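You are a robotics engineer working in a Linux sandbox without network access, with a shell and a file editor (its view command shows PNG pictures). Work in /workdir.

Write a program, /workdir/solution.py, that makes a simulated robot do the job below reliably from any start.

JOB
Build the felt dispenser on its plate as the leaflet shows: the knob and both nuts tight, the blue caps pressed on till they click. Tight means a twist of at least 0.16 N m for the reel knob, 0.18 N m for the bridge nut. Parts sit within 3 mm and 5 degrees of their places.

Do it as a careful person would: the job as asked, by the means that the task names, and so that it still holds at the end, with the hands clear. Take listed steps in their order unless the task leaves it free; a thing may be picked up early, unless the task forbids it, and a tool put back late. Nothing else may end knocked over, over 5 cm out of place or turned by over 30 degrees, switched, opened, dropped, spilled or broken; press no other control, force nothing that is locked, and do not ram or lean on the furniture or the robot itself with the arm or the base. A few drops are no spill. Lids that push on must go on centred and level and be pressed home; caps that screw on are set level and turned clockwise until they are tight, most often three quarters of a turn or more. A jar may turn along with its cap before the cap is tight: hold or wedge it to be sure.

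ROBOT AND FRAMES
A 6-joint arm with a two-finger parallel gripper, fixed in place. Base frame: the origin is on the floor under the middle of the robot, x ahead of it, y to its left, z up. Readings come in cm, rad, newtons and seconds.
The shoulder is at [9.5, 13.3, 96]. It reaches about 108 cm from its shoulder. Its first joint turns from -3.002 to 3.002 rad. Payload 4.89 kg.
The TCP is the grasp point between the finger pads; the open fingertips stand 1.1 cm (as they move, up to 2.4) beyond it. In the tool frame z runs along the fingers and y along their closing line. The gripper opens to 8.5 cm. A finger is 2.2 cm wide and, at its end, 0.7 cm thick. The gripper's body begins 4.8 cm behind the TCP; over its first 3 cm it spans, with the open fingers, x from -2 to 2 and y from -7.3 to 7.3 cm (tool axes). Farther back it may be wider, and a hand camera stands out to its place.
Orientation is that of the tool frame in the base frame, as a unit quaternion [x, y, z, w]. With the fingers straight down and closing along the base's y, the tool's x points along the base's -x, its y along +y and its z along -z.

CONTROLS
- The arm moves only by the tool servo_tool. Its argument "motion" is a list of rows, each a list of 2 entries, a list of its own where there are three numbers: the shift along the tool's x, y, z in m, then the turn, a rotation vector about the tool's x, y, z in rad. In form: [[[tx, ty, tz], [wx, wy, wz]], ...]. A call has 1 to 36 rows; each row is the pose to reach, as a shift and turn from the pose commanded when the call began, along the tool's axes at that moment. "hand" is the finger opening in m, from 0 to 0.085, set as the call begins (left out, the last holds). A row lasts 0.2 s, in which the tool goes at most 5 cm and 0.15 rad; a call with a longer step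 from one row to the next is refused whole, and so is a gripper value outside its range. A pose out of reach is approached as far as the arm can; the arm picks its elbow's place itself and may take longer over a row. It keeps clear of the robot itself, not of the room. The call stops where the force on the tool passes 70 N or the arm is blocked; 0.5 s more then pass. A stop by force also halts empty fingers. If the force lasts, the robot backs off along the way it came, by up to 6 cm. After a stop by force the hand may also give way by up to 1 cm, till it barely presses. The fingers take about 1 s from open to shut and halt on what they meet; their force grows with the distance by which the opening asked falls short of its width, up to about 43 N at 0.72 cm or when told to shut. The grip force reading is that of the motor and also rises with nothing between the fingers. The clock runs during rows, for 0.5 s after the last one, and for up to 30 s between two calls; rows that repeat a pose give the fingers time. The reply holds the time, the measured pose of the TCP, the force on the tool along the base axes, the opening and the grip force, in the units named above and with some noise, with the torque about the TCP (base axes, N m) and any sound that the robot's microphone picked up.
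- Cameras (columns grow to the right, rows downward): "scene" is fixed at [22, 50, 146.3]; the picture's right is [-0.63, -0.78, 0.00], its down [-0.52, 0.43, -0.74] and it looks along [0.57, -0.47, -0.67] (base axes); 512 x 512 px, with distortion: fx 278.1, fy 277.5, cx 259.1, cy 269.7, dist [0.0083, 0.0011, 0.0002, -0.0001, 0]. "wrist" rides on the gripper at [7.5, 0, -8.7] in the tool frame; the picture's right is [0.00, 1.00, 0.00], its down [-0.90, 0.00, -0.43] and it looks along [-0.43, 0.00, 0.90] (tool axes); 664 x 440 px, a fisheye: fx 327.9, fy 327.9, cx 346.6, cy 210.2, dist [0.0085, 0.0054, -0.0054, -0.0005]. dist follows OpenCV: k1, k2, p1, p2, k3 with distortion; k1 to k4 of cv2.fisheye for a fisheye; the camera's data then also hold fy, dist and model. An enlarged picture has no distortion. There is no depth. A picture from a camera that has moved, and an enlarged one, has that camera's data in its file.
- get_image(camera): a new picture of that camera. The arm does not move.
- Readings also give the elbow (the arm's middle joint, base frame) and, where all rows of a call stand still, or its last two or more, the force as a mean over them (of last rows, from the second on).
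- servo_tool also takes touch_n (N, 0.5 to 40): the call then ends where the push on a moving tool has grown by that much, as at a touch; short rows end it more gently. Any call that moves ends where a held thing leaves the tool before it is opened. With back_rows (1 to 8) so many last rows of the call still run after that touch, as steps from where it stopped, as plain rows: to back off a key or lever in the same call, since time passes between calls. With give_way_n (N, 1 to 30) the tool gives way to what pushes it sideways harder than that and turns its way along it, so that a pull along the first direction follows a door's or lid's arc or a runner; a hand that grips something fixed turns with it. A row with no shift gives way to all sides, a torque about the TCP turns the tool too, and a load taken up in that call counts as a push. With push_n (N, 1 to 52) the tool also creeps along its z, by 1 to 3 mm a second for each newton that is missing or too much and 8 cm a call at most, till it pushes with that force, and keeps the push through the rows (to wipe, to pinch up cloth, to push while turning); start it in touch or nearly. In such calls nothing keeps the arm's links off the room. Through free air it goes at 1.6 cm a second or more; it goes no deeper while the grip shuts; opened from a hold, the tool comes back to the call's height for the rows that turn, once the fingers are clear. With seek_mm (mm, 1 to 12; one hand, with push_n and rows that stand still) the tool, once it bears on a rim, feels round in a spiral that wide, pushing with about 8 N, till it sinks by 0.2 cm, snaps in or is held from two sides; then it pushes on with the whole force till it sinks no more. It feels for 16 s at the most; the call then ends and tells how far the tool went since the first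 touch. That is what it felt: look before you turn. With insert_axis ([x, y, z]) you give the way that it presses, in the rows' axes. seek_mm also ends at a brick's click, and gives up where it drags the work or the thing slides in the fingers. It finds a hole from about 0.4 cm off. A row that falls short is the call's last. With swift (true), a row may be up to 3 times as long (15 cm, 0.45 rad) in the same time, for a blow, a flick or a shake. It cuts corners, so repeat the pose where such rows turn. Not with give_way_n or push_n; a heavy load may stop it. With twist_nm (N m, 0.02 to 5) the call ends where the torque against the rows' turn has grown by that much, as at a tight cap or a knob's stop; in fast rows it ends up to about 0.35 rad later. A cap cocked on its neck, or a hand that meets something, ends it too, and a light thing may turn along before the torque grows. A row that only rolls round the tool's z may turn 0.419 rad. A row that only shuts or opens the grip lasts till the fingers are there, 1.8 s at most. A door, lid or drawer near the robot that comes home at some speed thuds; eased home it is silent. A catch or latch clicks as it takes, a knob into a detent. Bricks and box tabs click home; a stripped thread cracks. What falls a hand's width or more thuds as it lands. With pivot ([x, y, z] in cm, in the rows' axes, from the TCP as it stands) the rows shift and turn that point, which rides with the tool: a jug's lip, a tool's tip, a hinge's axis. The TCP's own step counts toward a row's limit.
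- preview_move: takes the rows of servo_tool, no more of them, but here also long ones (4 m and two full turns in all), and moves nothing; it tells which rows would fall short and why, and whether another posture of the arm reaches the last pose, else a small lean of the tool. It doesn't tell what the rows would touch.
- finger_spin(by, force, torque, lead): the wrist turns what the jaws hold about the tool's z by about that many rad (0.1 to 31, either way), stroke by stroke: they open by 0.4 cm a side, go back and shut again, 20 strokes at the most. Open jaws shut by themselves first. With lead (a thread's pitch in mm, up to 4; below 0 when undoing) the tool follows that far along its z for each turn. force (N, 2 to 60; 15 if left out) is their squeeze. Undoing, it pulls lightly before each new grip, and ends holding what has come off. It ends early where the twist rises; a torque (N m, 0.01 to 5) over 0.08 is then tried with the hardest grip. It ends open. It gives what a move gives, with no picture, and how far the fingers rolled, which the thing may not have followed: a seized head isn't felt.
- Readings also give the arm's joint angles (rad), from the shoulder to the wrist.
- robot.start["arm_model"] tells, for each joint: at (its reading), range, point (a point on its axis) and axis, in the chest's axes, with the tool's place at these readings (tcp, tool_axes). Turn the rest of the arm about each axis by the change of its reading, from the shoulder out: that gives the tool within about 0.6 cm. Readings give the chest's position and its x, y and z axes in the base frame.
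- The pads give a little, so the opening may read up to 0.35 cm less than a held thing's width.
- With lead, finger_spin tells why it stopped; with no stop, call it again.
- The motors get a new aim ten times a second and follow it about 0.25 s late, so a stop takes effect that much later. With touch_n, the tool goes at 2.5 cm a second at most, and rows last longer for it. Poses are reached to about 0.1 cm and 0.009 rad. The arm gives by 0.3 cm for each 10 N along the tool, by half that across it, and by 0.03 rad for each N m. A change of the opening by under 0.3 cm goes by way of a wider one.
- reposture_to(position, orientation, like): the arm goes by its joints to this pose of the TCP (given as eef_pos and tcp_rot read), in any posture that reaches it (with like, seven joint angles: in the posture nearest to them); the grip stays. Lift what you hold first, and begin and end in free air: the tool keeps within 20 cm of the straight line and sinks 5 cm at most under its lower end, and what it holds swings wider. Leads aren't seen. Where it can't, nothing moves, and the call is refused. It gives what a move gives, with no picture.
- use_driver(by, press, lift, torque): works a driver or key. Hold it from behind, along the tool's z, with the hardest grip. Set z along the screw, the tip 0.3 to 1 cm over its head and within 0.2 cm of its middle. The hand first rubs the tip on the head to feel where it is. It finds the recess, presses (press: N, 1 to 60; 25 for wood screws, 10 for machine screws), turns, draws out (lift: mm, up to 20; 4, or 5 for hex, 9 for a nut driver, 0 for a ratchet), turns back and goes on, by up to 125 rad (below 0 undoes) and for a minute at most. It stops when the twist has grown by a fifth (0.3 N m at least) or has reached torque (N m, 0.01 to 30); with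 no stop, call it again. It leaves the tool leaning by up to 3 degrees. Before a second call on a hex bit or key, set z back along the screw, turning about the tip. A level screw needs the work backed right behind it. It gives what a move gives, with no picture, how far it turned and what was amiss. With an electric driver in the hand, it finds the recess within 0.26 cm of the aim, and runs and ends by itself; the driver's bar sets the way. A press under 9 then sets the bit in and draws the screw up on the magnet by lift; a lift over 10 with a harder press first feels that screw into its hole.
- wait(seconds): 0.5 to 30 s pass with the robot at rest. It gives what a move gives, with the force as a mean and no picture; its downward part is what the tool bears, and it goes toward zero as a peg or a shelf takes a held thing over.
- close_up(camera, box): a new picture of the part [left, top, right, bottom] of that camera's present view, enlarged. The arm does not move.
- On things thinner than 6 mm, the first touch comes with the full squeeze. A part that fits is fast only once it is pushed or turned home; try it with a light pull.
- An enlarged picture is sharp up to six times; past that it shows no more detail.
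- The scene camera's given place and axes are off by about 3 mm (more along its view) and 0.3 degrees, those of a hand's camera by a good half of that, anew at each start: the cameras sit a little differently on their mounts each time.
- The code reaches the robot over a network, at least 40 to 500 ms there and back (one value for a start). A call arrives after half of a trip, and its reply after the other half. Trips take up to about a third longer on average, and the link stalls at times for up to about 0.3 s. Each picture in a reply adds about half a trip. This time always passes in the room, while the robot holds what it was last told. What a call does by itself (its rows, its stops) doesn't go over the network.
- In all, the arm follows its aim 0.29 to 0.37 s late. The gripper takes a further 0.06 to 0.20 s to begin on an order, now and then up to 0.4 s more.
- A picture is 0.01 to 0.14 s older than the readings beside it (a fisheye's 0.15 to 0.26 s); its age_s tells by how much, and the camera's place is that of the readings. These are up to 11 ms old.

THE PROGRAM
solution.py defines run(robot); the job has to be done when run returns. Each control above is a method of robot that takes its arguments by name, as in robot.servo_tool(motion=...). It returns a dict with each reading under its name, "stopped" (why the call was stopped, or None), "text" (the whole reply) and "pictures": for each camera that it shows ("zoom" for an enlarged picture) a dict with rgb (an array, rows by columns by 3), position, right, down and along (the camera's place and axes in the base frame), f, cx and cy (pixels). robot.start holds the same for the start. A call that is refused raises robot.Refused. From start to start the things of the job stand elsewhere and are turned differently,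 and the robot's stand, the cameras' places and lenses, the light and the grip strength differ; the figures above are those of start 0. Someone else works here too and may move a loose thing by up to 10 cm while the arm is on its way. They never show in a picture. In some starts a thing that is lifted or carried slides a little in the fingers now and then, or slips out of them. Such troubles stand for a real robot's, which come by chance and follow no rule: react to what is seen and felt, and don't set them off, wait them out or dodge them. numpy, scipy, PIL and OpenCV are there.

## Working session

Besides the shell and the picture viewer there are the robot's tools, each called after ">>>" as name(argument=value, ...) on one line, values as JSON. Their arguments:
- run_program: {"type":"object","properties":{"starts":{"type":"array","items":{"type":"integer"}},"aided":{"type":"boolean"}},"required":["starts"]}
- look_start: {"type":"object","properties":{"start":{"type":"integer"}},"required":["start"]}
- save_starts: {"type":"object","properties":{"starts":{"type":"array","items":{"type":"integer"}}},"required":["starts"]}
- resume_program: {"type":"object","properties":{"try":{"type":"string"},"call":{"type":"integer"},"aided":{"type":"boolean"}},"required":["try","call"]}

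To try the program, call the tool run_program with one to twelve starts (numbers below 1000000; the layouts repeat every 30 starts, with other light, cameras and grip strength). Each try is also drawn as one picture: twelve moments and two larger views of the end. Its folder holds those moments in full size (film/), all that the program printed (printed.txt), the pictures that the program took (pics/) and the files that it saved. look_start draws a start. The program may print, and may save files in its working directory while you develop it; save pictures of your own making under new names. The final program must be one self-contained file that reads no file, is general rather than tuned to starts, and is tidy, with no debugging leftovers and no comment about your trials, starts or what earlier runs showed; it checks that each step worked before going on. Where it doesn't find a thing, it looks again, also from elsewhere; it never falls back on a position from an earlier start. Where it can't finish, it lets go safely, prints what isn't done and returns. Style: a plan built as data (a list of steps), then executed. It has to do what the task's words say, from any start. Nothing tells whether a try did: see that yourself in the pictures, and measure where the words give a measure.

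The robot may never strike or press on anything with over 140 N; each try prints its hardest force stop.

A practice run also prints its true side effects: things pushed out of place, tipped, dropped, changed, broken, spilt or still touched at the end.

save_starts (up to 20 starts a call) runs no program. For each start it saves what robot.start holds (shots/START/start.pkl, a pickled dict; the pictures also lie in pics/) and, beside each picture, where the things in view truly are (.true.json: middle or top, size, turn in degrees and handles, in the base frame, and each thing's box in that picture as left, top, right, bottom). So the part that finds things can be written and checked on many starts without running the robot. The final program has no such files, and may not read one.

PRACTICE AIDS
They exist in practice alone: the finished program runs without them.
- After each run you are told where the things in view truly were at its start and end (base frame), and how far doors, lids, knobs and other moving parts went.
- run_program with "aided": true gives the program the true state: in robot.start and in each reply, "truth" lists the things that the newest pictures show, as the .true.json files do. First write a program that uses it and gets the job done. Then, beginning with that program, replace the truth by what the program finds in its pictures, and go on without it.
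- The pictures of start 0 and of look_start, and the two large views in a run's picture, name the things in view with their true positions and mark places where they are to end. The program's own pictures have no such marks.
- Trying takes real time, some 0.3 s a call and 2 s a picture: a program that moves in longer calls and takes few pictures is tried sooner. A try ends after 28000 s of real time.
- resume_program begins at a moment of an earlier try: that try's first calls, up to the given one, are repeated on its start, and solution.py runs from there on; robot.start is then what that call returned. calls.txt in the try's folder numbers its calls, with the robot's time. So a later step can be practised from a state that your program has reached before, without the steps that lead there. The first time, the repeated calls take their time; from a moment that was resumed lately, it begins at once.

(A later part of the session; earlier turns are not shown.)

```bash
cd /workdir && ls -la src dev && wc -l src/*.py
```

```text
dev:
total 124
drwxr-xr-x  2 agent agent 4096 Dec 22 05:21 .
drwxr-xr-x 10 agent agent 4096 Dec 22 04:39 ..
-rw-r--r--  1 agent agent 2910 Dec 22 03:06 ba.py
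-rw-r--r--  1 agent agent 1166 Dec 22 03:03 ba0.pkl
-rw-r--r--  1 agent agent 2078 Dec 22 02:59 base.py
-rw-r--r--  1 agent agent 1049 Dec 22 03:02 c1.py
-rw-r--r--  1 agent agent 1223 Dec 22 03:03 c2.py
-rw-r--r--  1 agent agent  544 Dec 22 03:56 c3.py
-rw-r--r--  1 agent agent 1624 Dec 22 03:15 col.py
-rw-r--r--  1 agent agent 2512 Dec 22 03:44 dbg.py
-rw-r--r--  1 agent agent 2189 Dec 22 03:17 det.py
-rw-r--r--  1 agent agent 1804 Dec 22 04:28 e1.py
-rw-r--r--  1 agent agent 2566 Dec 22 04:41 e2.py
-rw-r--r--  1 agent agent  499 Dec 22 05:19 f1.py
-rw-r--r--  1 agent agent 1219 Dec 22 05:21 f2.py
-rw-r--r--  1 agent agent  585 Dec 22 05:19 fl.py
-rw-r--r--  1 agent agent  574 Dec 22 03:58 g1.py
-rw-r--r--  1 agent agent  778 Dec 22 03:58 g2.py
-rw-r--r--  1 agent agent  683 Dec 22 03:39 k1.py
-rw-r--r--  1 agent agent 1821 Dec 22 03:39 k2.py
-rw-r--r--  1 agent agent 1479 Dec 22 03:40 k3.py
-rw-r--r--  1 agent agent  676 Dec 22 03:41 k4.py
-rw-r--r--  1 agent agent 1261 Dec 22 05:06 k5.py
-rw-r--r--  1 agent agent 2286 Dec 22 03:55 lib.py
-rwxr-xr-x  1 agent agent  105 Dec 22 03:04 mk.sh
-rw-r--r--  1 agent agent  528 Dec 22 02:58 mont.py
-rw-r--r--  1 agent agent 2423 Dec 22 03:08 pg.py
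-rw-r--r--  1 agent agent 1521 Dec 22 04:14 rep.py
-rw-r--r--  1 agent agent  220 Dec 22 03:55 show.py
-rw-r--r--  1 agent agent 2484 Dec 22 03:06 t1.py
-rw-r--r--  1 agent agent 1366 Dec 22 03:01 tri.py

src:
total 112
drwxr-xr-x  2 agent agent  4096 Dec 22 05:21 .
drwxr-xr-x 10 agent agent  4096 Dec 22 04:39 ..
-rw-r--r--  1 agent agent   363 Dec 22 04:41 00_head.py
-rw-r--r--  1 agent agent  7117 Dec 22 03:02 10_vision.py
-rw-r--r--  1 agent agent  5794 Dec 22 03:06 20_plate.py
-rw-r--r--  1 agent agent 15073 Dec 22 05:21 30_parts.py
-rw-r--r--  1 agent agent  5465 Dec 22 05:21 35_fallen.py
-rw-r--r--  1 agent agent  5140 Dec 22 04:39 40_hand.py
-rw-r--r--  1 agent agent  7294 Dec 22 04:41 50_arm.py
-rw-r--r--  1 agent agent 10291 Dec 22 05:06 60_cell.py
-rw-r--r--  1 agent agent  5274 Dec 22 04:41 70_plan.py
-rw-r--r--  1 agent agent  9211 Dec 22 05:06 80_handler.py
-rw-r--r--  1 agent agent 10011 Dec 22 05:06 90_builder.py
   15 src/00_head.py
  171 src/10_vision.py
  122 src/20_plate.py
  296 src/30_parts.py
   94 src/35_fallen.py
  106 src/40_hand.py
  168 src/50_arm.py
  204 src/60_cell.py
  123 src/70_plan.py
  175 src/80_handler.py
  215 src/90_builder.py
 1689 total
```

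```bash
cd /workdir && cat src/00_head.py src/10_vision.py src/20_plate.py
```

```text
"""Builds the felt dispenser on its plate, in the order of the leaflet.

Lengths are in cm and angles in rad, in the robot's base frame unless said otherwise.
"""
import itertools
import re
from collections import namedtuple

import cv2
import numpy as np
from scipy import ndimage
from scipy.spatial import cKDTree
from scipy.spatial.transform import Rotation


# --------------------------------------------------------------------------
# Pictures and edge fitting
# --------------------------------------------------------------------------

def unit(v):
    return v / np.maximum(np.linalg.norm(v, axis=-1, keepdims=True), 1e-12)


def wrap(angle, period=2 * np.pi):
    return (angle + period / 2) % period - period / 2


def rot_z(angle):
    return Rotation.from_euler("z", angle).as_matrix()


def rot_of(vector):
    return Rotation.from_rotvec(vector).as_matrix()


class Pose:
    """A rigid placement: position p (cm) and rotation matrix R."""

    def __init__(self, p, R=None):
        self.p = np.array(p, float)
        self.R = np.eye(3) if R is None else np.array(R, float)

    def __call__(self, points):
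        return np.asarray(points, float) @ self.R.T + self.p

    def __mul__(self, other):
        return Pose(self(other.p), self.R @ other.R)

    def inv(self):
        return Pose(-self.R.T @ self.p, self.R.T)

    def nudged(self, step):
        """Shifted by step[:3] and turned by step[3:], both in its own axes."""
        return self * Pose(step[:3], rot_of(step[3:]))

    def shifted(self, by):
        return Pose(self.p + by, self.R)

    @property
    def yaw(self):
        return float(np.arctan2(self.R[1, 0], self.R[0, 0]))

    @property
    def tilt(self):
        return float(np.arccos(np.clip(self.R[2, 2], -1, 1)))


class View:
    """A picture with its camera; `mount` corrects the camera's given place."""

    def __init__(self, picture, mount=None):
        self.picture = picture
        self.rgb = np.asarray(picture["rgb"])
        axes = np.array([picture["right"], picture["down"], picture["along"]], float).T
        self.given = Pose(picture["position"], Rotation.from_matrix(axes).as_matrix())
        self.camera = self.given if mount is None else self.given * mount
        self.f = float(picture["f"])
        self.log = np.log(cv2.GaussianBlur(self.rgb.astype(np.float32), (0, 0), 0.8) + 10)

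    def project(self, points, camera=None):
        camera = camera or self.camera
        x, y, z = np.moveaxis((np.asarray(points, float) - camera.p) @ camera.R, -1, 0)
        k = self.picture.get("dist")
        if self.picture.get("model") == "fisheye":
            r = np.hypot(x, y) + 1e-9
            t = np.arctan2(r, z)
            gain = t * (1 + k[0] * t**2 + k[1] * t**4 + k[2] * t**6 + k[3] * t**8) / r
        else:
            gain = 1 / np.maximum(z, 1e-3)
            if k is not None:
                r2 = np.minimum((x * x + y * y) * gain**2, 9.0)
                gain = gain * (1 + k[0] * r2 + k[1] * r2**2)
        return np.stack([x * gain * self.f + self.picture["cx"],
                         y * gain * self.picture.get("fy", self.f) + self.picture["cy"]], -1)

    def inside(self, uv, margin=1.0):
        size = np.array(self.rgb.shape[1::-1]) - 1
        return np.all((uv >= margin) & (uv <= size - margin), -1)

    def px_per_cm(self, point):
        return self.f / max((np.asarray(point) - self.camera.p) @ self.camera.R[:, 2], 1.0)


def sample(image, uv):
    """Bilinear values of an image at pixel places of any shape."""
    flat = np.clip(uv.reshape(-1, 2), -5, 5000).astype(np.float32)
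    count = len(flat)
    grid = np.zeros((-(-max(count, 1) // 1024) * 1024, 2), np.float32)
    grid[:count] = flat
    out = cv2.remap(image, grid.reshape(-1, 1024, 2), None, cv2.INTER_LINEAR,
                    borderMode=cv2.BORDER_REPLICATE)
    return out.reshape((-1,) + image.shape[2:])[:count].reshape(uv.shape[:-1] + image.shape[2:])


def rim(eye, r, z, half=0, at=(0, 0), count=36):
    """Points and tangents of a level circle: all, its near (1) or its far (-1) half."""
    facing = np.arctan2(eye[1] - at[1], eye[0] - at[0])
    if half:
        t = facing + (half < 0) * np.pi + np.linspace(-1.3, 1.3, count // 2)
    else:
        t = facing + np.arange(count) * 2 * np.pi / count
    c, s = np.cos(t), np.sin(t)
    return np.c_[at[0] + r * c, at[1] + r * s, z + 0 * t, -s, c, 0 * t]


def flanks(eye, r, z0, z1, at=(0, 0), count=8):
    """Points and tangents of the two outlines of an upright cylinder."""
    away = np.hypot(eye[0] - at[0], eye[1] - at[1])
    if away < 2 * r + 0.12 * (eye[2] - z1):
        return np.zeros((0, 6))
    facing = np.arctan2(eye[1] - at[1], eye[0] - at[0])
    side = np.repeat([1.0, -1.0], count)
    t = facing + side * np.arccos(r / away)
    z = np.tile(np.linspace(z0, z1, count), 2)
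    return np.c_[at[0] + r * np.cos(t), at[1] + r * np.sin(t), z, 0 * t, 0 * t, side]


def line(a, b, count):
    a, b = np.array(a, float), np.array(b, float)
    t = (np.arange(count)[:, None] + 0.5) / count
    return np.c_[a + t * (b - a), np.tile(unit(b - a), (count, 1))]


def find_edges(view, points, tangents, reach):
    """Across each model edge: its pixel, its normal, and the picture's edges along that."""
    uv = view.project(points)
    along = unit(view.project(points + 0.01 * tangents) - uv)
    normal = np.c_[along[:, 1], -along[:, 0]]
    steps = np.arange(-int(reach) - 2, int(reach) + 3.0)
    grid = (uv[:, None, None] + steps[None, :, None, None] * normal[:, None, None]
            + np.array([-2.0, 0.0, 2.0])[None, None, :, None] * along[:, None, None])
    colour = sample(view.log, grid).mean(2)
    slope = (colour[:, 2:] - colour[:, :-2]) / 2
    grey = slope.mean(-1, keepdims=True)
    strength = np.sqrt(grey[..., 0]**2 + 3 * ((slope - grey)**2).sum(-1))
    left, mid, right = strength[:, :-2], strength[:, 1:-1], strength[:, 2:]
    peak = (mid > left) & (mid >= right) & view.inside(grid[:, 2:-2, 1], 3)
    place = steps[2:-2] + 0.5 * (left - right) / np.minimum(left - 2 * mid + right, -1e-6)
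    weight = peak * np.clip((mid - 0.008) / 0.05, 0, 1) * np.sqrt(mid / (mid.max(1, keepdims=True) + 1e-6))
    return uv, normal, np.where(peak, place, 0), weight


def settle(jacobian, place, weight, scale, prior, start, spreads):
    """The step that lays model edges on picture edges, with ever stricter matching."""
    step = np.zeros(jacobian.shape[1])
    for spread in spreads:
        sigma = np.maximum(spread * scale, 0.9)
        for _ in range(3):
            near = weight * np.exp(-0.5 * ((place - (jacobian @ step)[:, None]) / sigma[:, None])**2)
            total = near.sum(1)
            aim = (near * place).sum(1) / (total + 1e-9)
            w = total / (total + 0.1) / sigma**2
            normal = jacobian.T @ (jacobian * w[:, None]) + np.diag(prior**-2.0)
            step = np.linalg.solve(normal, jacobian.T @ (w * aim) - start / prior**2)
    return step, np.minimum(near.max(1) * 2, 1)


def pixel_jacobian(view, points, normal, pose, of_camera=False):
    """How far edge points move across their edges for each nudge of the object or camera."""
    base = view.project(pose(points))
    columns = []
    for nudge in np.eye(6) * 1e-4:
        moved = (view.project(pose(points), view.camera.nudged(nudge)) if of_camera
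                 else view.project(pose.nudged(nudge)(points)))
        columns.append(((moved - base) * normal).sum(1) / 1e-4)
    return np.array(columns).T
# --------------------------------------------------------------------------
# The plate. Its frame: origin in the middle of its top, x to the right and
# y to the back as the leaflet draws it.
# --------------------------------------------------------------------------

BENCH_HEIGHT_GUESS = 74.0
PLATE_HALF = (14.37, 8.39)
PLATE_ABOVE_BENCH = 3.0
COLLAR_RADIUS, COLLAR_HEIGHT = 0.78, 1.9

Post = namedtuple("Post", "at radius height collar")
POSTS = {
    "spindle": Post((-8.5, 0.0), 0.6, 8.1, False),
    "pawl pin": Post((-2.7, -4.8), 0.4, 2.0, False),
    "stop pin": Post((-6.19, -4.59), 0.28, 0.9, False),
    "front axle": Post((5.5, -1.65), 0.4, 5.8, True),
    "rear axle": Post((5.5, 1.65), 0.4, 5.8, True),
    "front stud": Post((5.5, -6.2), 0.4, 7.4, False),
    "rear stud": Post((5.5, 6.2), 0.4, 7.4, False),
    "rear guide axle": Post((-0.5, 5.0), 0.5, 5.8, True),
    "right guide axle": Post((11.8, -2.0), 0.5, 5.8, True),
}


def plate_edges(eye):
    w, d = PLATE_HALF
    corners = np.array([(-w, -d, 0), (w, -d, 0), (w, d, 0), (-w, d, 0)])
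    edges = []
    for a, b in zip(corners, np.roll(corners, -1, 0)):
        if np.cross(b - a, eye - a)[2] > 0:
            edges.append(line(a, b, 20))
    for post in POSTS.values():
        if post.collar:
            edges += [flanks(eye, COLLAR_RADIUS, 0.2, COLLAR_HEIGHT - 0.2, post.at, 6),
                      rim(eye, COLLAR_RADIUS, 0, 1, post.at, 20),
                      rim(eye, COLLAR_RADIUS, COLLAR_HEIGHT, -1, post.at, 12),
                      flanks(eye, post.radius, 2.9, 4.6, post.at, 5)]
        else:
            edges.append(flanks(eye, post.radius, 0.12 * post.height, 0.75 * post.height,
                                post.at, int(3 + post.height)))
    return np.vstack(edges)


def greenness(log):
    return log[..., 1] - (log[..., 0] + log[..., 2]) / 2


def bench_colour(view):
    """The logarithm of the bench's colour in a picture, or None if it shows no bench."""
    log = view.log[::3, ::3].reshape(-1, 3)
    green = log[(abs(greenness(log) - 0.16) < 0.06) & (abs(log[:, 0] - log[:, 2]) < 0.35)]
    return np.median(green, 0) if len(green) > 200 else None


def map_from_above(view, frame, half, cell):
    """A picture laid onto the x-y plane of a frame: colours, what is seen, and the cells' places."""
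    x, y = np.meshgrid(np.arange(-half[0], half[0], cell), np.arange(-half[1], half[1], cell))
    points = frame(np.stack([x, y, 0 * x], -1))
    uv = view.project(points)
    return sample(view.log, uv), view.inside(uv), points


def find_bench(view):
    """The middle of what a picture shows of the green bench top, or None."""
    log, seen, points = map_from_above(view, Pose([0, 0, BENCH_HEIGHT_GUESS]), (130, 130), 1.0)
    green = seen & (greenness(log) > 0.09) & (log[..., 1] - log[..., 0] > 0)
    labels, count = ndimage.label(ndimage.binary_opening(green, iterations=2))
    if not count:
        return None
    sizes = np.bincount(labels.ravel())[1:]
    return points[labels == sizes.argmax() + 1].mean(0) if sizes.max() > 500 else None


def find_plate(view, near):
    """The pose of a plate-sized grey patch with bench all around it, or None."""
    bench = bench_colour(view)
    if bench is None:
        return None
    cell = 0.5
    frame = Pose([near[0], near[1], BENCH_HEIGHT_GUESS + PLATE_ABOVE_BENCH])
    log, seen, points = map_from_above(view, frame, (60, 60), cell)
    log = log - bench
    green = (seen & (greenness(log) > -0.07)).astype(np.float32)
    grey = (seen & (abs(greenness(log) + 0.15) < 0.07) & (abs(log.mean(-1)) < 0.6)).astype(np.float32)
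    x, y = np.meshgrid(*[np.arange(-22, 22.1, cell)] * 2)
    best = (0.0, None)
    for yaw in np.radians(np.arange(0, 180, 2.0)):
        u, v = x * np.cos(yaw) + y * np.sin(yaw), y * np.cos(yaw) - x * np.sin(yaw)
        out = np.maximum(abs(u) - PLATE_HALF[0], abs(v) - PLATE_HALF[1])
        inner, outer = (out < 0).astype(np.float32), ((out > 0) & (out < 3.5)).astype(np.float32)
        score = (cv2.filter2D(grey, -1, inner / inner.sum())
                 * cv2.filter2D(green, -1, outer / outer.sum()))
        if score.max() > best[0]:
            best = (score.max(), Pose(points.reshape(-1, 3)[score.argmax()], rot_z(yaw)))
    return best[1] if best[0] > 0.35 else None


def fit_plate(pictures, plate, mount, spreads, with_mount):
    """Refines the plate's pose, and the hand camera's mount; also gives the share of edges met."""
    views = [View(picture) for picture in pictures]
    prior = np.array([3, 3, 3, 1e-6, 1e-6, 0.2] + ([0.17] * 3 + [0.003] * 3 if with_mount else [1e-6] * 6))
    share = 0.0
    for spread in spreads:
        parts = []
        for view in views:
            view.camera = view.given * mount
            edges = plate_edges(plate.inv()(view.camera.p))
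            edges = edges[view.inside(view.project(plate(edges[:, :3])), 3)]
            if len(edges) < 10:
                continue
            scale = view.px_per_cm(plate.p)
            _, normal, place, weight = find_edges(view, plate(edges[:, :3]), edges[:, 3:] @ plate.R.T,
                                                  max(4, 2.5 * spread * 30))
            jacobian = np.c_[pixel_jacobian(view, edges[:, :3], normal, plate),
                             pixel_jacobian(view, edges[:, :3], normal, plate, of_camera=True)]
            parts.append((jacobian, place, weight, np.full(len(edges), scale)))
        if not parts:
            return plate, mount, 0.0
        start = np.r_[np.zeros(6), mount.p, Rotation.from_matrix(mount.R).as_rotvec()] * with_mount
        step, met = settle(*map(np.concatenate, zip(*parts)), prior, start, [spread, spread / 2])
        plate, mount, share = plate.nudged(step[:6]), mount.nudged(step[6:]), met.mean()
    return plate, mount, share
```

```bash
cd /workdir && cat src/30_parts.py src/35_fallen.py
```

```text
# --------------------------------------------------------------------------
# The parts. Their frames: origin under the bore, z along it.
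# --------------------------------------------------------------------------

def drum(radius, low, high, at=(0, 0)):
    t = np.arange(24) * np.pi / 12
    ring = np.c_[at[0] + radius * np.cos(t), at[1] + radius * np.sin(t)]
    return np.vstack([np.c_[ring, np.full(24, z)] for z in (low, high)])


def block(x, y, z):
    return np.array([(a, b, c) for a in x for b in y for c in z], float)


def solid_edges(solid, eye):
    """The rims and outlines of a drum, or the long edges of a block."""
    low, high = solid.min(0), solid.max(0)
    if len(solid) == 8:
        return np.vstack([line((low[0] + 1, y, z), (high[0], y, z), 10) for _, y, z in solid[:4]])
    edges = [flanks(eye, high[0], low[2] + 0.12, high[2] - 0.12, count=int(4 * (high[2] - low[2])))]
    return np.vstack(edges + [rim(eye, high[0] - 0.02, z, count=int(12 + 10 * high[0])) for z in (low[2], high[2])])


def is_inside(solid, points):
    low, high = solid.min(0) + 0.025, solid.max(0) - 0.025
    within = np.all((points > low) & (points < high), -1)
    return within if len(solid) == 8 else within & (np.hypot(points[..., 0], points[..., 1]) < high[0])


def star(eye):
    t = np.linspace(0, 2 * np.pi, 48, endpoint=False)
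    r, slope = 1.6 + 0.14 * np.cos(6 * t), -0.84 * np.sin(6 * t)
    c, s = np.cos(t), np.sin(t)
    near = c * eye[0] + s * eye[1] > 0
    return np.c_[r * c, r * s, np.where(near, 1.65, 2.65), slope * c - r * s, slope * s + r * c, 0 * t]


def rail(eye, x, half_width, height, count):
    """The long edges of a bar along x: both on top, and the lower one that faces the eye."""
    edges = [line((x[0], y, height), (x[1], y, height), count) for y in (-half_width, half_width)]
    if abs(eye[1]) > half_width + 0.15 * eye[2]:
        y = np.sign(eye[1]) * half_width
        edges.append(line((x[0], y, 0), (x[1], y, 0), count))
    return np.vstack(edges)


def pawl_arm(eye):
    return np.vstack([rail(eye, (1.4, 4.2), 0.4, 0.8, 14), line((4.7, 0.4, 0.8), (5.07, -0.18, 0.8), 3)])


def bar_outline(eye):
    return np.vstack([rail(eye, (-7.4, 7.4), 1.2, 1.2, 24)]
                     + [line((x, -1.0, 1.2), (x, 1.0, 1.2), 5) for x in (-7.6, 7.6)]
                     + [rim(eye, 0.47, 1.2, 0, (x, 0), 16) for x in (-6.2, -1.65, 1.65, 6.2)])


class Kind(namedtuple("Kind", "name colour solids rims sides outline period width tips bore",
                      defaults=((), None, 0.0, 0.0, 0.0, 0.43))):
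    """A sort of part.

    solids: its convex pieces; rims (radius, z, half), sides (radius, z, z) and outline: its
    edges; period: the turn after which it looks the same (0 if round); width: what the fingers
    close on; tips: how high over its foot the fingertips stop; bore: the radius of the hole there.
    """

    @property
    def height(self):
        return max(solid[:, 2].max() for solid in self.solids)

    @property
    def radius(self):
        return max(np.hypot(solid[:, 0], solid[:, 1]).max() for solid in self.solids)

    @property
    def reversible(self):
        """Whether either end may be up."""
        return self.name.endswith(("roller", "spacer", "felt reel", "bar"))

    def edges(self, eye):
        """Points and tangents of the edges that show from a place in the part's frame."""
        if eye[2] - self.height > 0.35 * np.hypot(eye[0], eye[1]):
            return np.vstack([rim(eye, *r) for r in self.rims] + [flanks(eye, *s) for s in self.sides]
                             + ([self.outline(eye)] if self.outline else []))
        edges = np.vstack([solid_edges(solid, eye) for solid in self.solids]
                          + [rim(eye, self.bore, 0, count=20)] * int(eye[2] < -0.3 * np.hypot(eye[0], eye[1])))
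        rays = edges[:, None, :3] + unit(eye - edges[:, :3])[:, None] * np.geomspace(0.1, 4, 10)[:, None]
        return edges[~np.any([is_inside(solid, rays).any(1) for solid in self.solids], 0)]


RATCHET = Kind("ratchet wheel", "grey", [drum(2.8, 0, 0.8), drum(1.3, 0.8, 2.0)],
               [(1.3, 2.0), (0.63, 2.0), (1.3, 0.82, 1)], [(1.3, 1.0, 1.8)], width=2.6, tips=1.1, bore=0.63)
PAWL = Kind("pawl", "yellow", [drum(0.9, 0, 2.8), block((0, 4.9), (-0.4, 0.4), (0, 0.8))],
            [(0.43, 2.8), (0.9, 2.68), (0.9, 0.06, 1)], [(0.9, 1.0, 2.5)], pawl_arm,
            period=2 * np.pi, width=1.8, tips=1.1)
FLANGE = Kind("reel flange", "red", [drum(4.4, 0, 0.3), drum(1.2, 0.3, 2.6)],
              [(0.63, 2.6), (1.2, 2.46), (4.4, 0.3, -1), (4.38, 0.25, 1), (1.2, 0.38, 1)],
              [(1.2, 0.6, 2.2)], width=2.4, tips=0.9, bore=0.63)
FELT = Kind("felt reel", "white", [drum(2.9, 0, 2.2)],
            [(1.26, 2.2), (2.9, 2.13), (2.9, 0.05, 1)], [(2.9, 0.3, 1.9)], width=5.8, tips=0.5, bore=1.26)
KNOB = Kind("reel knob", "grey", [drum(1.62, 1.5, 2.9), drum(0.95, 0, 1.5)],
            [(0.6, 2.9)], outline=star, period=np.pi / 3, width=3.3, tips=1.3, bore=0.5)
PINCH = Kind("pinch roller", "black", [drum(1.5, 0, 3.0)],
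             [(0.43, 3.0), (1.5, 2.89, -1), (1.5, 0.06, 1)], [(1.5, 0.3, 2.7)], width=3.0, tips=1.0)
KNURLED = Kind("knurled roller", "brass", [drum(1.48, 0, 3.0)],
               [(0.43, 3.0), (1.4, 3.0), (1.46, 0.03, 1)], [(1.48, 0.3, 2.7)], width=3.0, tips=1.0)
SPACER = Kind("spacer", "steel", [drum(0.9, 0, 5.0)],
              [(0.43, 5.0), (0.9, 4.88), (0.9, 0.12, 1)], [(0.9, 0.5, 4.6)], width=1.8, tips=2.8)
BAR = Kind("bridge bar", "orange", [block((-7.6, 7.6), (-1.2, 1.2), (0, 1.2))],
           [], outline=bar_outline, period=np.pi, width=2.4, tips=0.3)
NUT = Kind("bridge nut", "steel", [drum(1.28, 0.7, 2.0), drum(0.9, 0, 0.7)],
           [(0.43, 2.0), (1.2, 2.0), (1.27, 0.79, 1)], [(1.28, 0.9, 1.7)], width=2.6, tips=0.6)
GUIDE = Kind("guide roller", "white", [drum(1.55, 0, 3.0)],
             [(0.53, 3.0), (1.59, 2.94), (1.6, 0.06, 1)], [(1.4, 0.6, 1.6)],
             width=3.0, tips=1.0, bore=0.53)
CAP = Kind("axle cap", "blue", [drum(0.9, 0.03, 1.5), drum(0.74, 1.5, 1.7)],
           [(0.7, 1.7), (0.9, 1.5, 1), (0.9, 0.11, 1)], [(0.9, 0.2, 1.3)], width=1.8, tips=0.45, bore=0.52)
KINDS = (RATCHET, PAWL, FLANGE, FELT, KNOB, PINCH, KNURLED, SPACER, BAR, NUT, GUIDE, CAP)

# Ranges of lightness, greenness and warmth, as logarithms against the bench's colour.
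COLOURS = {
    "bench": ((-1.1, 0.45), (-0.065, 0.09), (-0.15, 0.17)),
    "black": ((-9, 0.1), (-0.3, -0.075), (-0.15, 0.3)),
    "grey": ((-9, 0.6), (-0.3, -0.075), (-0.15, 0.3)),
    "steel": ((-0.9, 9), (-0.3, -0.06), (-0.1, 0.25)),
    "white": ((0.1, 9), (-0.3, -0.06), (-0.1, 0.3)),
    "brass": ((-1.2, 9), (-0.15, 0.25), (0.22, 0.75)),
    "yellow": ((-0.5, 9), (0.02, 0.5), (0.3, 1.4)),
    "orange": ((-1.0, 9), (-0.33, -0.05), (0.65, 9)),
    "red": ((-1.2, 9), (-9, -0.3), (0.35, 9)),
    "blue": ((-1.2, 9), (-0.5, 0.0), (-9, -0.25)),
}


def colour_match(log, colour):
    """From 0 to 1: how well colours, taken against the bench's, fit a named one."""
    features = (log.mean(-1), greenness(log), log[..., 0] - log[..., 2])
    match = np.ones(log.shape[:-1], np.float32)
    for value, (low, high), soft in zip(features, COLOURS[colour], (0.3, 0.04, 0.08)):
        match *= np.clip(np.minimum(value - low, high - value) / soft + 0.5, 0, 1)
    return match


def paint(view, solids, corner=(0, 0), shape=None):
    """The mask of convex solids in a picture, or in a window of it."""
    mask = np.zeros(shape or view.rgb.shape[:2], np.uint8)
    for solid in solids:
        uv = np.clip(view.project(solid) - corner, -3000, 3000)
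        cv2.fillConvexPoly(mask, cv2.convexHull(np.round(uv * 8).astype(np.int32)), 1, shift=3)
    return mask


def grown(mask, pixels):
    return (cv2.distanceTransform(1 - mask, cv2.DIST_L2, 3) <= pixels).astype(np.uint8)


def hit_level(view, uv, height):
    """Where the ray through a pixel of an undistorted picture meets a level plane."""
    ray = view.camera.R @ [(uv[0] - view.picture["cx"]) / view.f, (uv[1] - view.picture["cy"]) / view.f, 1]
    return view.camera.p + ray * (height - view.camera.p[2]) / ray[2]


class Sighting(namedtuple("Sighting", "kind pose score")):
    @property
    def upright(self):
        return self.pose.tilt < 0.5

    @property
    def middle(self):
        return self.pose([0, 0, self.kind.height / 2])

    @property
    def solids(self):
        return [self.pose(solid) for solid in self.kind.solids]


class Colours:
    """An enlarged picture sorted by colour; `hidden` solids count neither way."""

    def __init__(self, view, bench, hidden):
        self.view = view
        self.log = cv2.GaussianBlur(view.log, (0, 0), 0.8) - bench
        self.known = (1 - grown(paint(view, hidden), 2)).astype(np.float32)
        self.maps = {}

    def __getitem__(self, colour):
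        if colour not in self.maps:
            self.maps[colour] = colour_match(self.log, colour) * self.known
        return self.maps[colour]

    def slide(self, kind, pose, reach):
        """Slides a part's outline over the picture: the best score and the pose that has it."""
        view = self.view
        solids = [pose(solid) for solid in kind.solids]
        uv = view.project(np.vstack(solids))
        middle = np.vstack(solids).mean(0)
        scale = view.px_per_cm(middle)
        shift, border = int(reach * scale) + 1, int(0.45 * scale) + 2
        corner = np.floor(uv.min(0)).astype(int) - border
        size = np.ceil(uv.max(0)).astype(int) + border - corner
        if size.max() > 900:
            return Sighting(kind, pose, 0.0)
        shape = (size[1], size[0])
        whole = paint(view, solids, corner, shape)
        body = whole
        if kind.colour == "steel":  # its sides mirror the bench
            body = paint(view, [pose(drum(kind.radius - 0.04, kind.height - 0.15, kind.height))], corner, shape)
        ring = (grown(whole, border - 1) - grown(whole, 0.05 * scale)).astype(np.float32)
        bores = [pose(drum(r, z, z)) for r, z, *_ in kind.rims[:1]]
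        body = (body * (1 - paint(view, bores, corner, shape))).astype(np.float32)

        def mean_over(image, stencil):
            window = cv2.warpAffine(image, np.c_[np.eye(2), shift - corner], tuple(size + 2 * shift))
            return cv2.matchTemplate(window, stencil, cv2.TM_CCORR) / max(stencil.sum(), 1)

        inside = mean_over(self[kind.colour], body) / np.maximum(mean_over(self.known, body), 0.8)
        seen = np.maximum(mean_over(self.known, ring), 0.5)
        clear = 1 - mean_over(self[kind.colour], ring) / seen
        bench = mean_over(self["bench"], ring) / seen
        score = inside**2 * clear * np.clip(bench / 0.6, 0, 1)
        row, column = np.unravel_index(score.argmax(), score.shape)
        moved = hit_level(view, view.project(middle) + (column - shift, row - shift), middle[2]) - middle
        return Sighting(kind, pose.shifted(moved), float(score.max()))

    def seeds(self, kind, level):
        """Places and directions of patches that have a part's colour and about its size."""
        view, match = self.view, self[kind.colour]
        scale = view.px_per_cm(hit_level(view, np.array(match.shape[::-1]) / 2, level))
        size = min(kind.radius, 1.0 if kind.period > 2 else 9) * scale
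        if kind.period > 2:
            labels, _ = ndimage.label(ndimage.binary_opening(match > 0.5))
            for label in np.flatnonzero(np.bincount(labels.ravel())[1:] > 2 * size**2) + 1:
                pixels = np.argwhere(labels == label)[::7, ::-1]
                points = np.array([hit_level(view, uv, level + 1) for uv in pixels[:: len(pixels) // 200 + 1]])
                axis = np.linalg.eigh(np.cov(points[:, :2].T))[1][:, 1]
                yield points.mean(0), np.arctan2(axis[1], axis[0])
            return
        shrink = max(size / 4, 1)
        small = cv2.resize(match, None, fx=1 / shrink, fy=1 / shrink, interpolation=cv2.INTER_AREA)
        blob = (cv2.GaussianBlur(small, (0, 0), 0.7 * size / shrink)
                - cv2.GaussianBlur(small, (0, 0), 1.6 * size / shrink))
        peaks = np.argwhere((blob == ndimage.maximum_filter(blob, 7)) & (blob > 0.17))
        for peak in sorted(peaks, key=lambda p: -blob[tuple(p)])[:14]:
            top = kind.height if kind.colour == "steel" else kind.height / 2
            yield hit_level(view, (peak[::-1] + 0.5) * shrink, level + top), 0.0

    def find(self, kind, level):
        """Sightings of upright parts of one kind that stand on a level."""
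        for point, yaw in self.seeds(kind, level):
            turns = [yaw] if kind.period < 2 else yaw + np.arange(0, kind.period, np.pi)
            tries = []
            for turn in turns:
                pose = Pose([point[0], point[1], level], rot_z(turn))
                tries.append(self.slide(kind, pose.nudged([-1.2 * (kind is PAWL), 0, 0, 0, 0, 0]), 1.2))
            best = max(tries, key=lambda s: s.score)
            if best.score < 0.15:
                continue
            for step in (0.2, 0.1, 0.05, 0.025) if kind.period > 2 else ():
                best = max([best] + [self.slide(kind, best.pose.nudged([0, 0, 0, 0, 0, turn]), 0.5)
                                     for turn in (-step, step)], key=lambda s: s.score)
            yield self.slide(kind, best.pose, 0.3)


def fit_part(views, kind, pose, freedom, spreads=(0.15, 0.07, 0.035, 0.02), hidden=()):
    """Lays a part's edges on pictures; gives its pose and the share of edges met."""
    first, prior, share = pose, np.maximum(freedom, 1e-6), 0.0
    masks = [grown(paint(view, hidden), 3) for view in views]
    for spread in spreads:
        parts = []
        for view, mask in zip(views, masks):
            edges = kind.edges(pose.inv()(view.camera.p))
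            uv = view.project(pose(edges[:, :3]))
            shown = view.inside(uv, 3) & (sample(mask, uv) == 0)
            if shown.mean() < 0.35:
                continue
            edges = edges[shown]
            scale = view.px_per_cm(pose.p)
            _, normal, place, weight = find_edges(view, pose(edges[:, :3]), edges[:, 3:] @ pose.R.T,
                                                  max(4, 2.5 * spread * scale))
            parts.append((pixel_jacobian(view, edges[:, :3], normal, pose), place, weight,
                          np.full(len(edges), scale)))
        if not parts:
            return pose, 0.0
        gone = first.inv() * pose
        start = np.r_[gone.p, Rotation.from_matrix(gone.R).as_rotvec()]
        step, met = settle(*map(np.concatenate, zip(*parts)), prior, start, [spread, spread / 2])
        pose, share = pose.nudged(step), float(met.mean())
    return pose, share


def plate_solids(plate):
    w, d = PLATE_HALF
    solids = [block((-w - 0.15, w + 0.15), (-d - 0.15, d + 0.15), (-1.0, 0))]
    solids += [block((x - 1.6, x + 1.6), (y - 2.0, y + 2.0), (-PLATE_ABOVE_BENCH, -0.9))
               for x in (-12.5, 12.5) for y in (-9.0, 9.0)]
    solids += [drum(post.radius + 0.1, 0, post.height + 0.1, post.at) for post in POSTS.values()]
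    return [plate(solid) for solid in solids]
# --------------------------------------------------------------------------
# Parts that have fallen, and may lie any way, on the bench or on the plate
# --------------------------------------------------------------------------

def rest_turns(kind):
    """Rotations in which a part may come to rest."""
    def around(rotation, count, span=2 * np.pi):
        return [rot_z(yaw) @ rotation for yaw in np.arange(count) * span / count]

    turns = around(np.eye(3), {PAWL.name: 32, BAR.name: 32}.get(kind.name, 1), kind.period)
    lying = rot_of([0, np.pi / 2, 0])
    if kind is PAWL:
        turns += around(lying @ rot_z(1.47), 32) + around(lying @ rot_z(-1.47), 32)
    elif kind.radius < 3:
        turns += around(lying, 10, np.pi) if kind.reversible else around(lying, 20) + [lying @ lying]
    if kind.radius > 2.5 and not kind.period:
        turns += around(rot_of([0, 0.45, 0]), 10)
    return turns


def resting(kind, turn, point):
    """A part so turned, with its middle over a point and its lowest edge at that point's height."""
    part = Sighting(kind, Pose([0, 0, 0], turn), 0.0)
    return part.pose.shifted(point - [*part.middle[:2], np.vstack(part.solids)[:, 2].min()])


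class Outlines:
    """An enlarged picture's edges, sorted by direction; `hidden` solids count as half seen."""
    BINS, PAD = 8, 300

    def __init__(self, view, kind, hidden, slack):
        self.view, self.kind = view, kind
        slopes = [cv2.Sobel(view.log, -1, dx, 1 - dx, scale=1 / 8) for dx in (1, 0)]
        x, y = [np.dstack([s.mean(-1), np.sqrt(3) * (s - s.mean(-1, keepdims=True))]) for s in slopes]
        xx, yy, xy = (x * x).sum(-1), (y * y).sum(-1), (x * y).sum(-1)
        strength = np.clip((np.sqrt(xx + yy) - 0.01) / 0.035, 0, 1)
        direction = np.arctan2(2 * xy, xx - yy)
        maps = np.array([cv2.dilate(strength * np.maximum(np.cos(direction - angle), 0)**4, np.ones((slack, slack)))
                         for angle in np.arange(self.BINS) * 2 * np.pi / self.BINS], np.float32)
        maps -= 0.5 * np.roll(maps, self.BINS // 2, 0)
        bench = bench_colour(view)
        colour = np.ones(strength.shape) if bench is None else colour_match(view.log - bench, kind.colour)
        maps = np.where(grown(paint(view, hidden), 2), 0.2, [*maps, colour]).astype(np.float32)
        self.maps = np.pad(maps, ((0, 0), (self.PAD,) * 2, (self.PAD,) * 2))
        self.inner = np.vstack([0.5 * (solid[::4 if len(solid) > 8 else 1] + solid.mean(0)) for solid in kind.solids])

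    def scores(self, pose, shift):
        """How well the part fits when its picture is moved by up to `shift` pixels, in steps of two."""
        view = self.view
        edges = self.kind.edges(pose.inv()(view.camera.p))[::2]
        uv = view.project(pose(edges[:, :3]))
        du, dv = (view.project(pose(edges[:, :3] + 0.01 * edges[:, 3:])) - uv).T
        bins = np.round(np.arctan2(du, -dv) / np.pi * self.BINS).astype(int) % self.BINS
        side = 2 * shift + 1

        def mean_over(layers, pixels):
            corners = np.clip(np.round(pixels).astype(int) + self.PAD - shift, 0, np.array(self.maps.shape[:0:-1]) - side)
            return np.mean([self.maps[k, v:v + side:2, u:u + side:2] for k, (u, v) in zip(layers, corners)], 0)

        colour = mean_over(itertools.repeat(self.BINS), view.project(pose(self.inner)))
        return mean_over(bins, uv) * np.clip(colour / (0.5 if self.kind.colour == "steel" else 0.8), 0.15, 1)

    def guesses(self, point, reach):
        """For each way to rest, the best place within reach of a point; the best first."""
        view, found = self.view, []
        shift = min(int(reach * view.px_per_cm(point)), self.PAD // 2)
        u, v = np.clip(view.project(point).astype(int) + self.PAD - shift, 0, None)
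        if self.maps[-1, v:v + 2 * shift, u:u + 2 * shift].max(initial=0) < 0.5:
            return found
        for turn in rest_turns(self.kind):
            part = Sighting(self.kind, resting(self.kind, turn, point), 0.0)
            scores = self.scores(part.pose, shift)
            place = 2 * np.array(np.unravel_index(scores.argmax(), scores.shape)[::-1]) - shift
            moved = hit_level(view, view.project(part.middle) + place, part.middle[2]) - part.middle
            found.append(Sighting(self.kind, part.pose.shifted(moved), float(scores.max())))
        return sorted(found, key=lambda s: -s.score)


def fit_fallen(views, kind, points, hidden):
    """A part near one of these points, found in any position from two pictures; the best fit."""
    outlines = [Outlines(view, kind, hidden, 3) for view in views]
    best = Sighting(kind, Pose(points[0]), 0.0)
    for first, second in itertools.permutations(outlines):
        guesses = sorted((guess for point in points for guess in first.guesses(point, 3.0)), key=lambda s: -s.score)
        for guess in guesses[:6]:
            ray = unit(first.view.camera.p - guess.middle)
            poses = [guess.pose.shifted(nearer * ray) for nearer in np.arange(-0.5, 8, 0.25)]
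            pose = max(poses, key=lambda pose: second.scores(pose, 2).max())
            pose, share = fit_part(views, kind, pose, [0.4, 0.4, 0.4, 0.2, 0.2, 0.2 * (kind.period > 0)],
                                   (0.25, 0.15, 0.08, 0.05), hidden)
            score = np.sqrt(share * max(min(o.scores(pose, 2).max() for o in outlines), 0))
            if score > best.score:
                best = Sighting(kind, pose, score)
    return best
```

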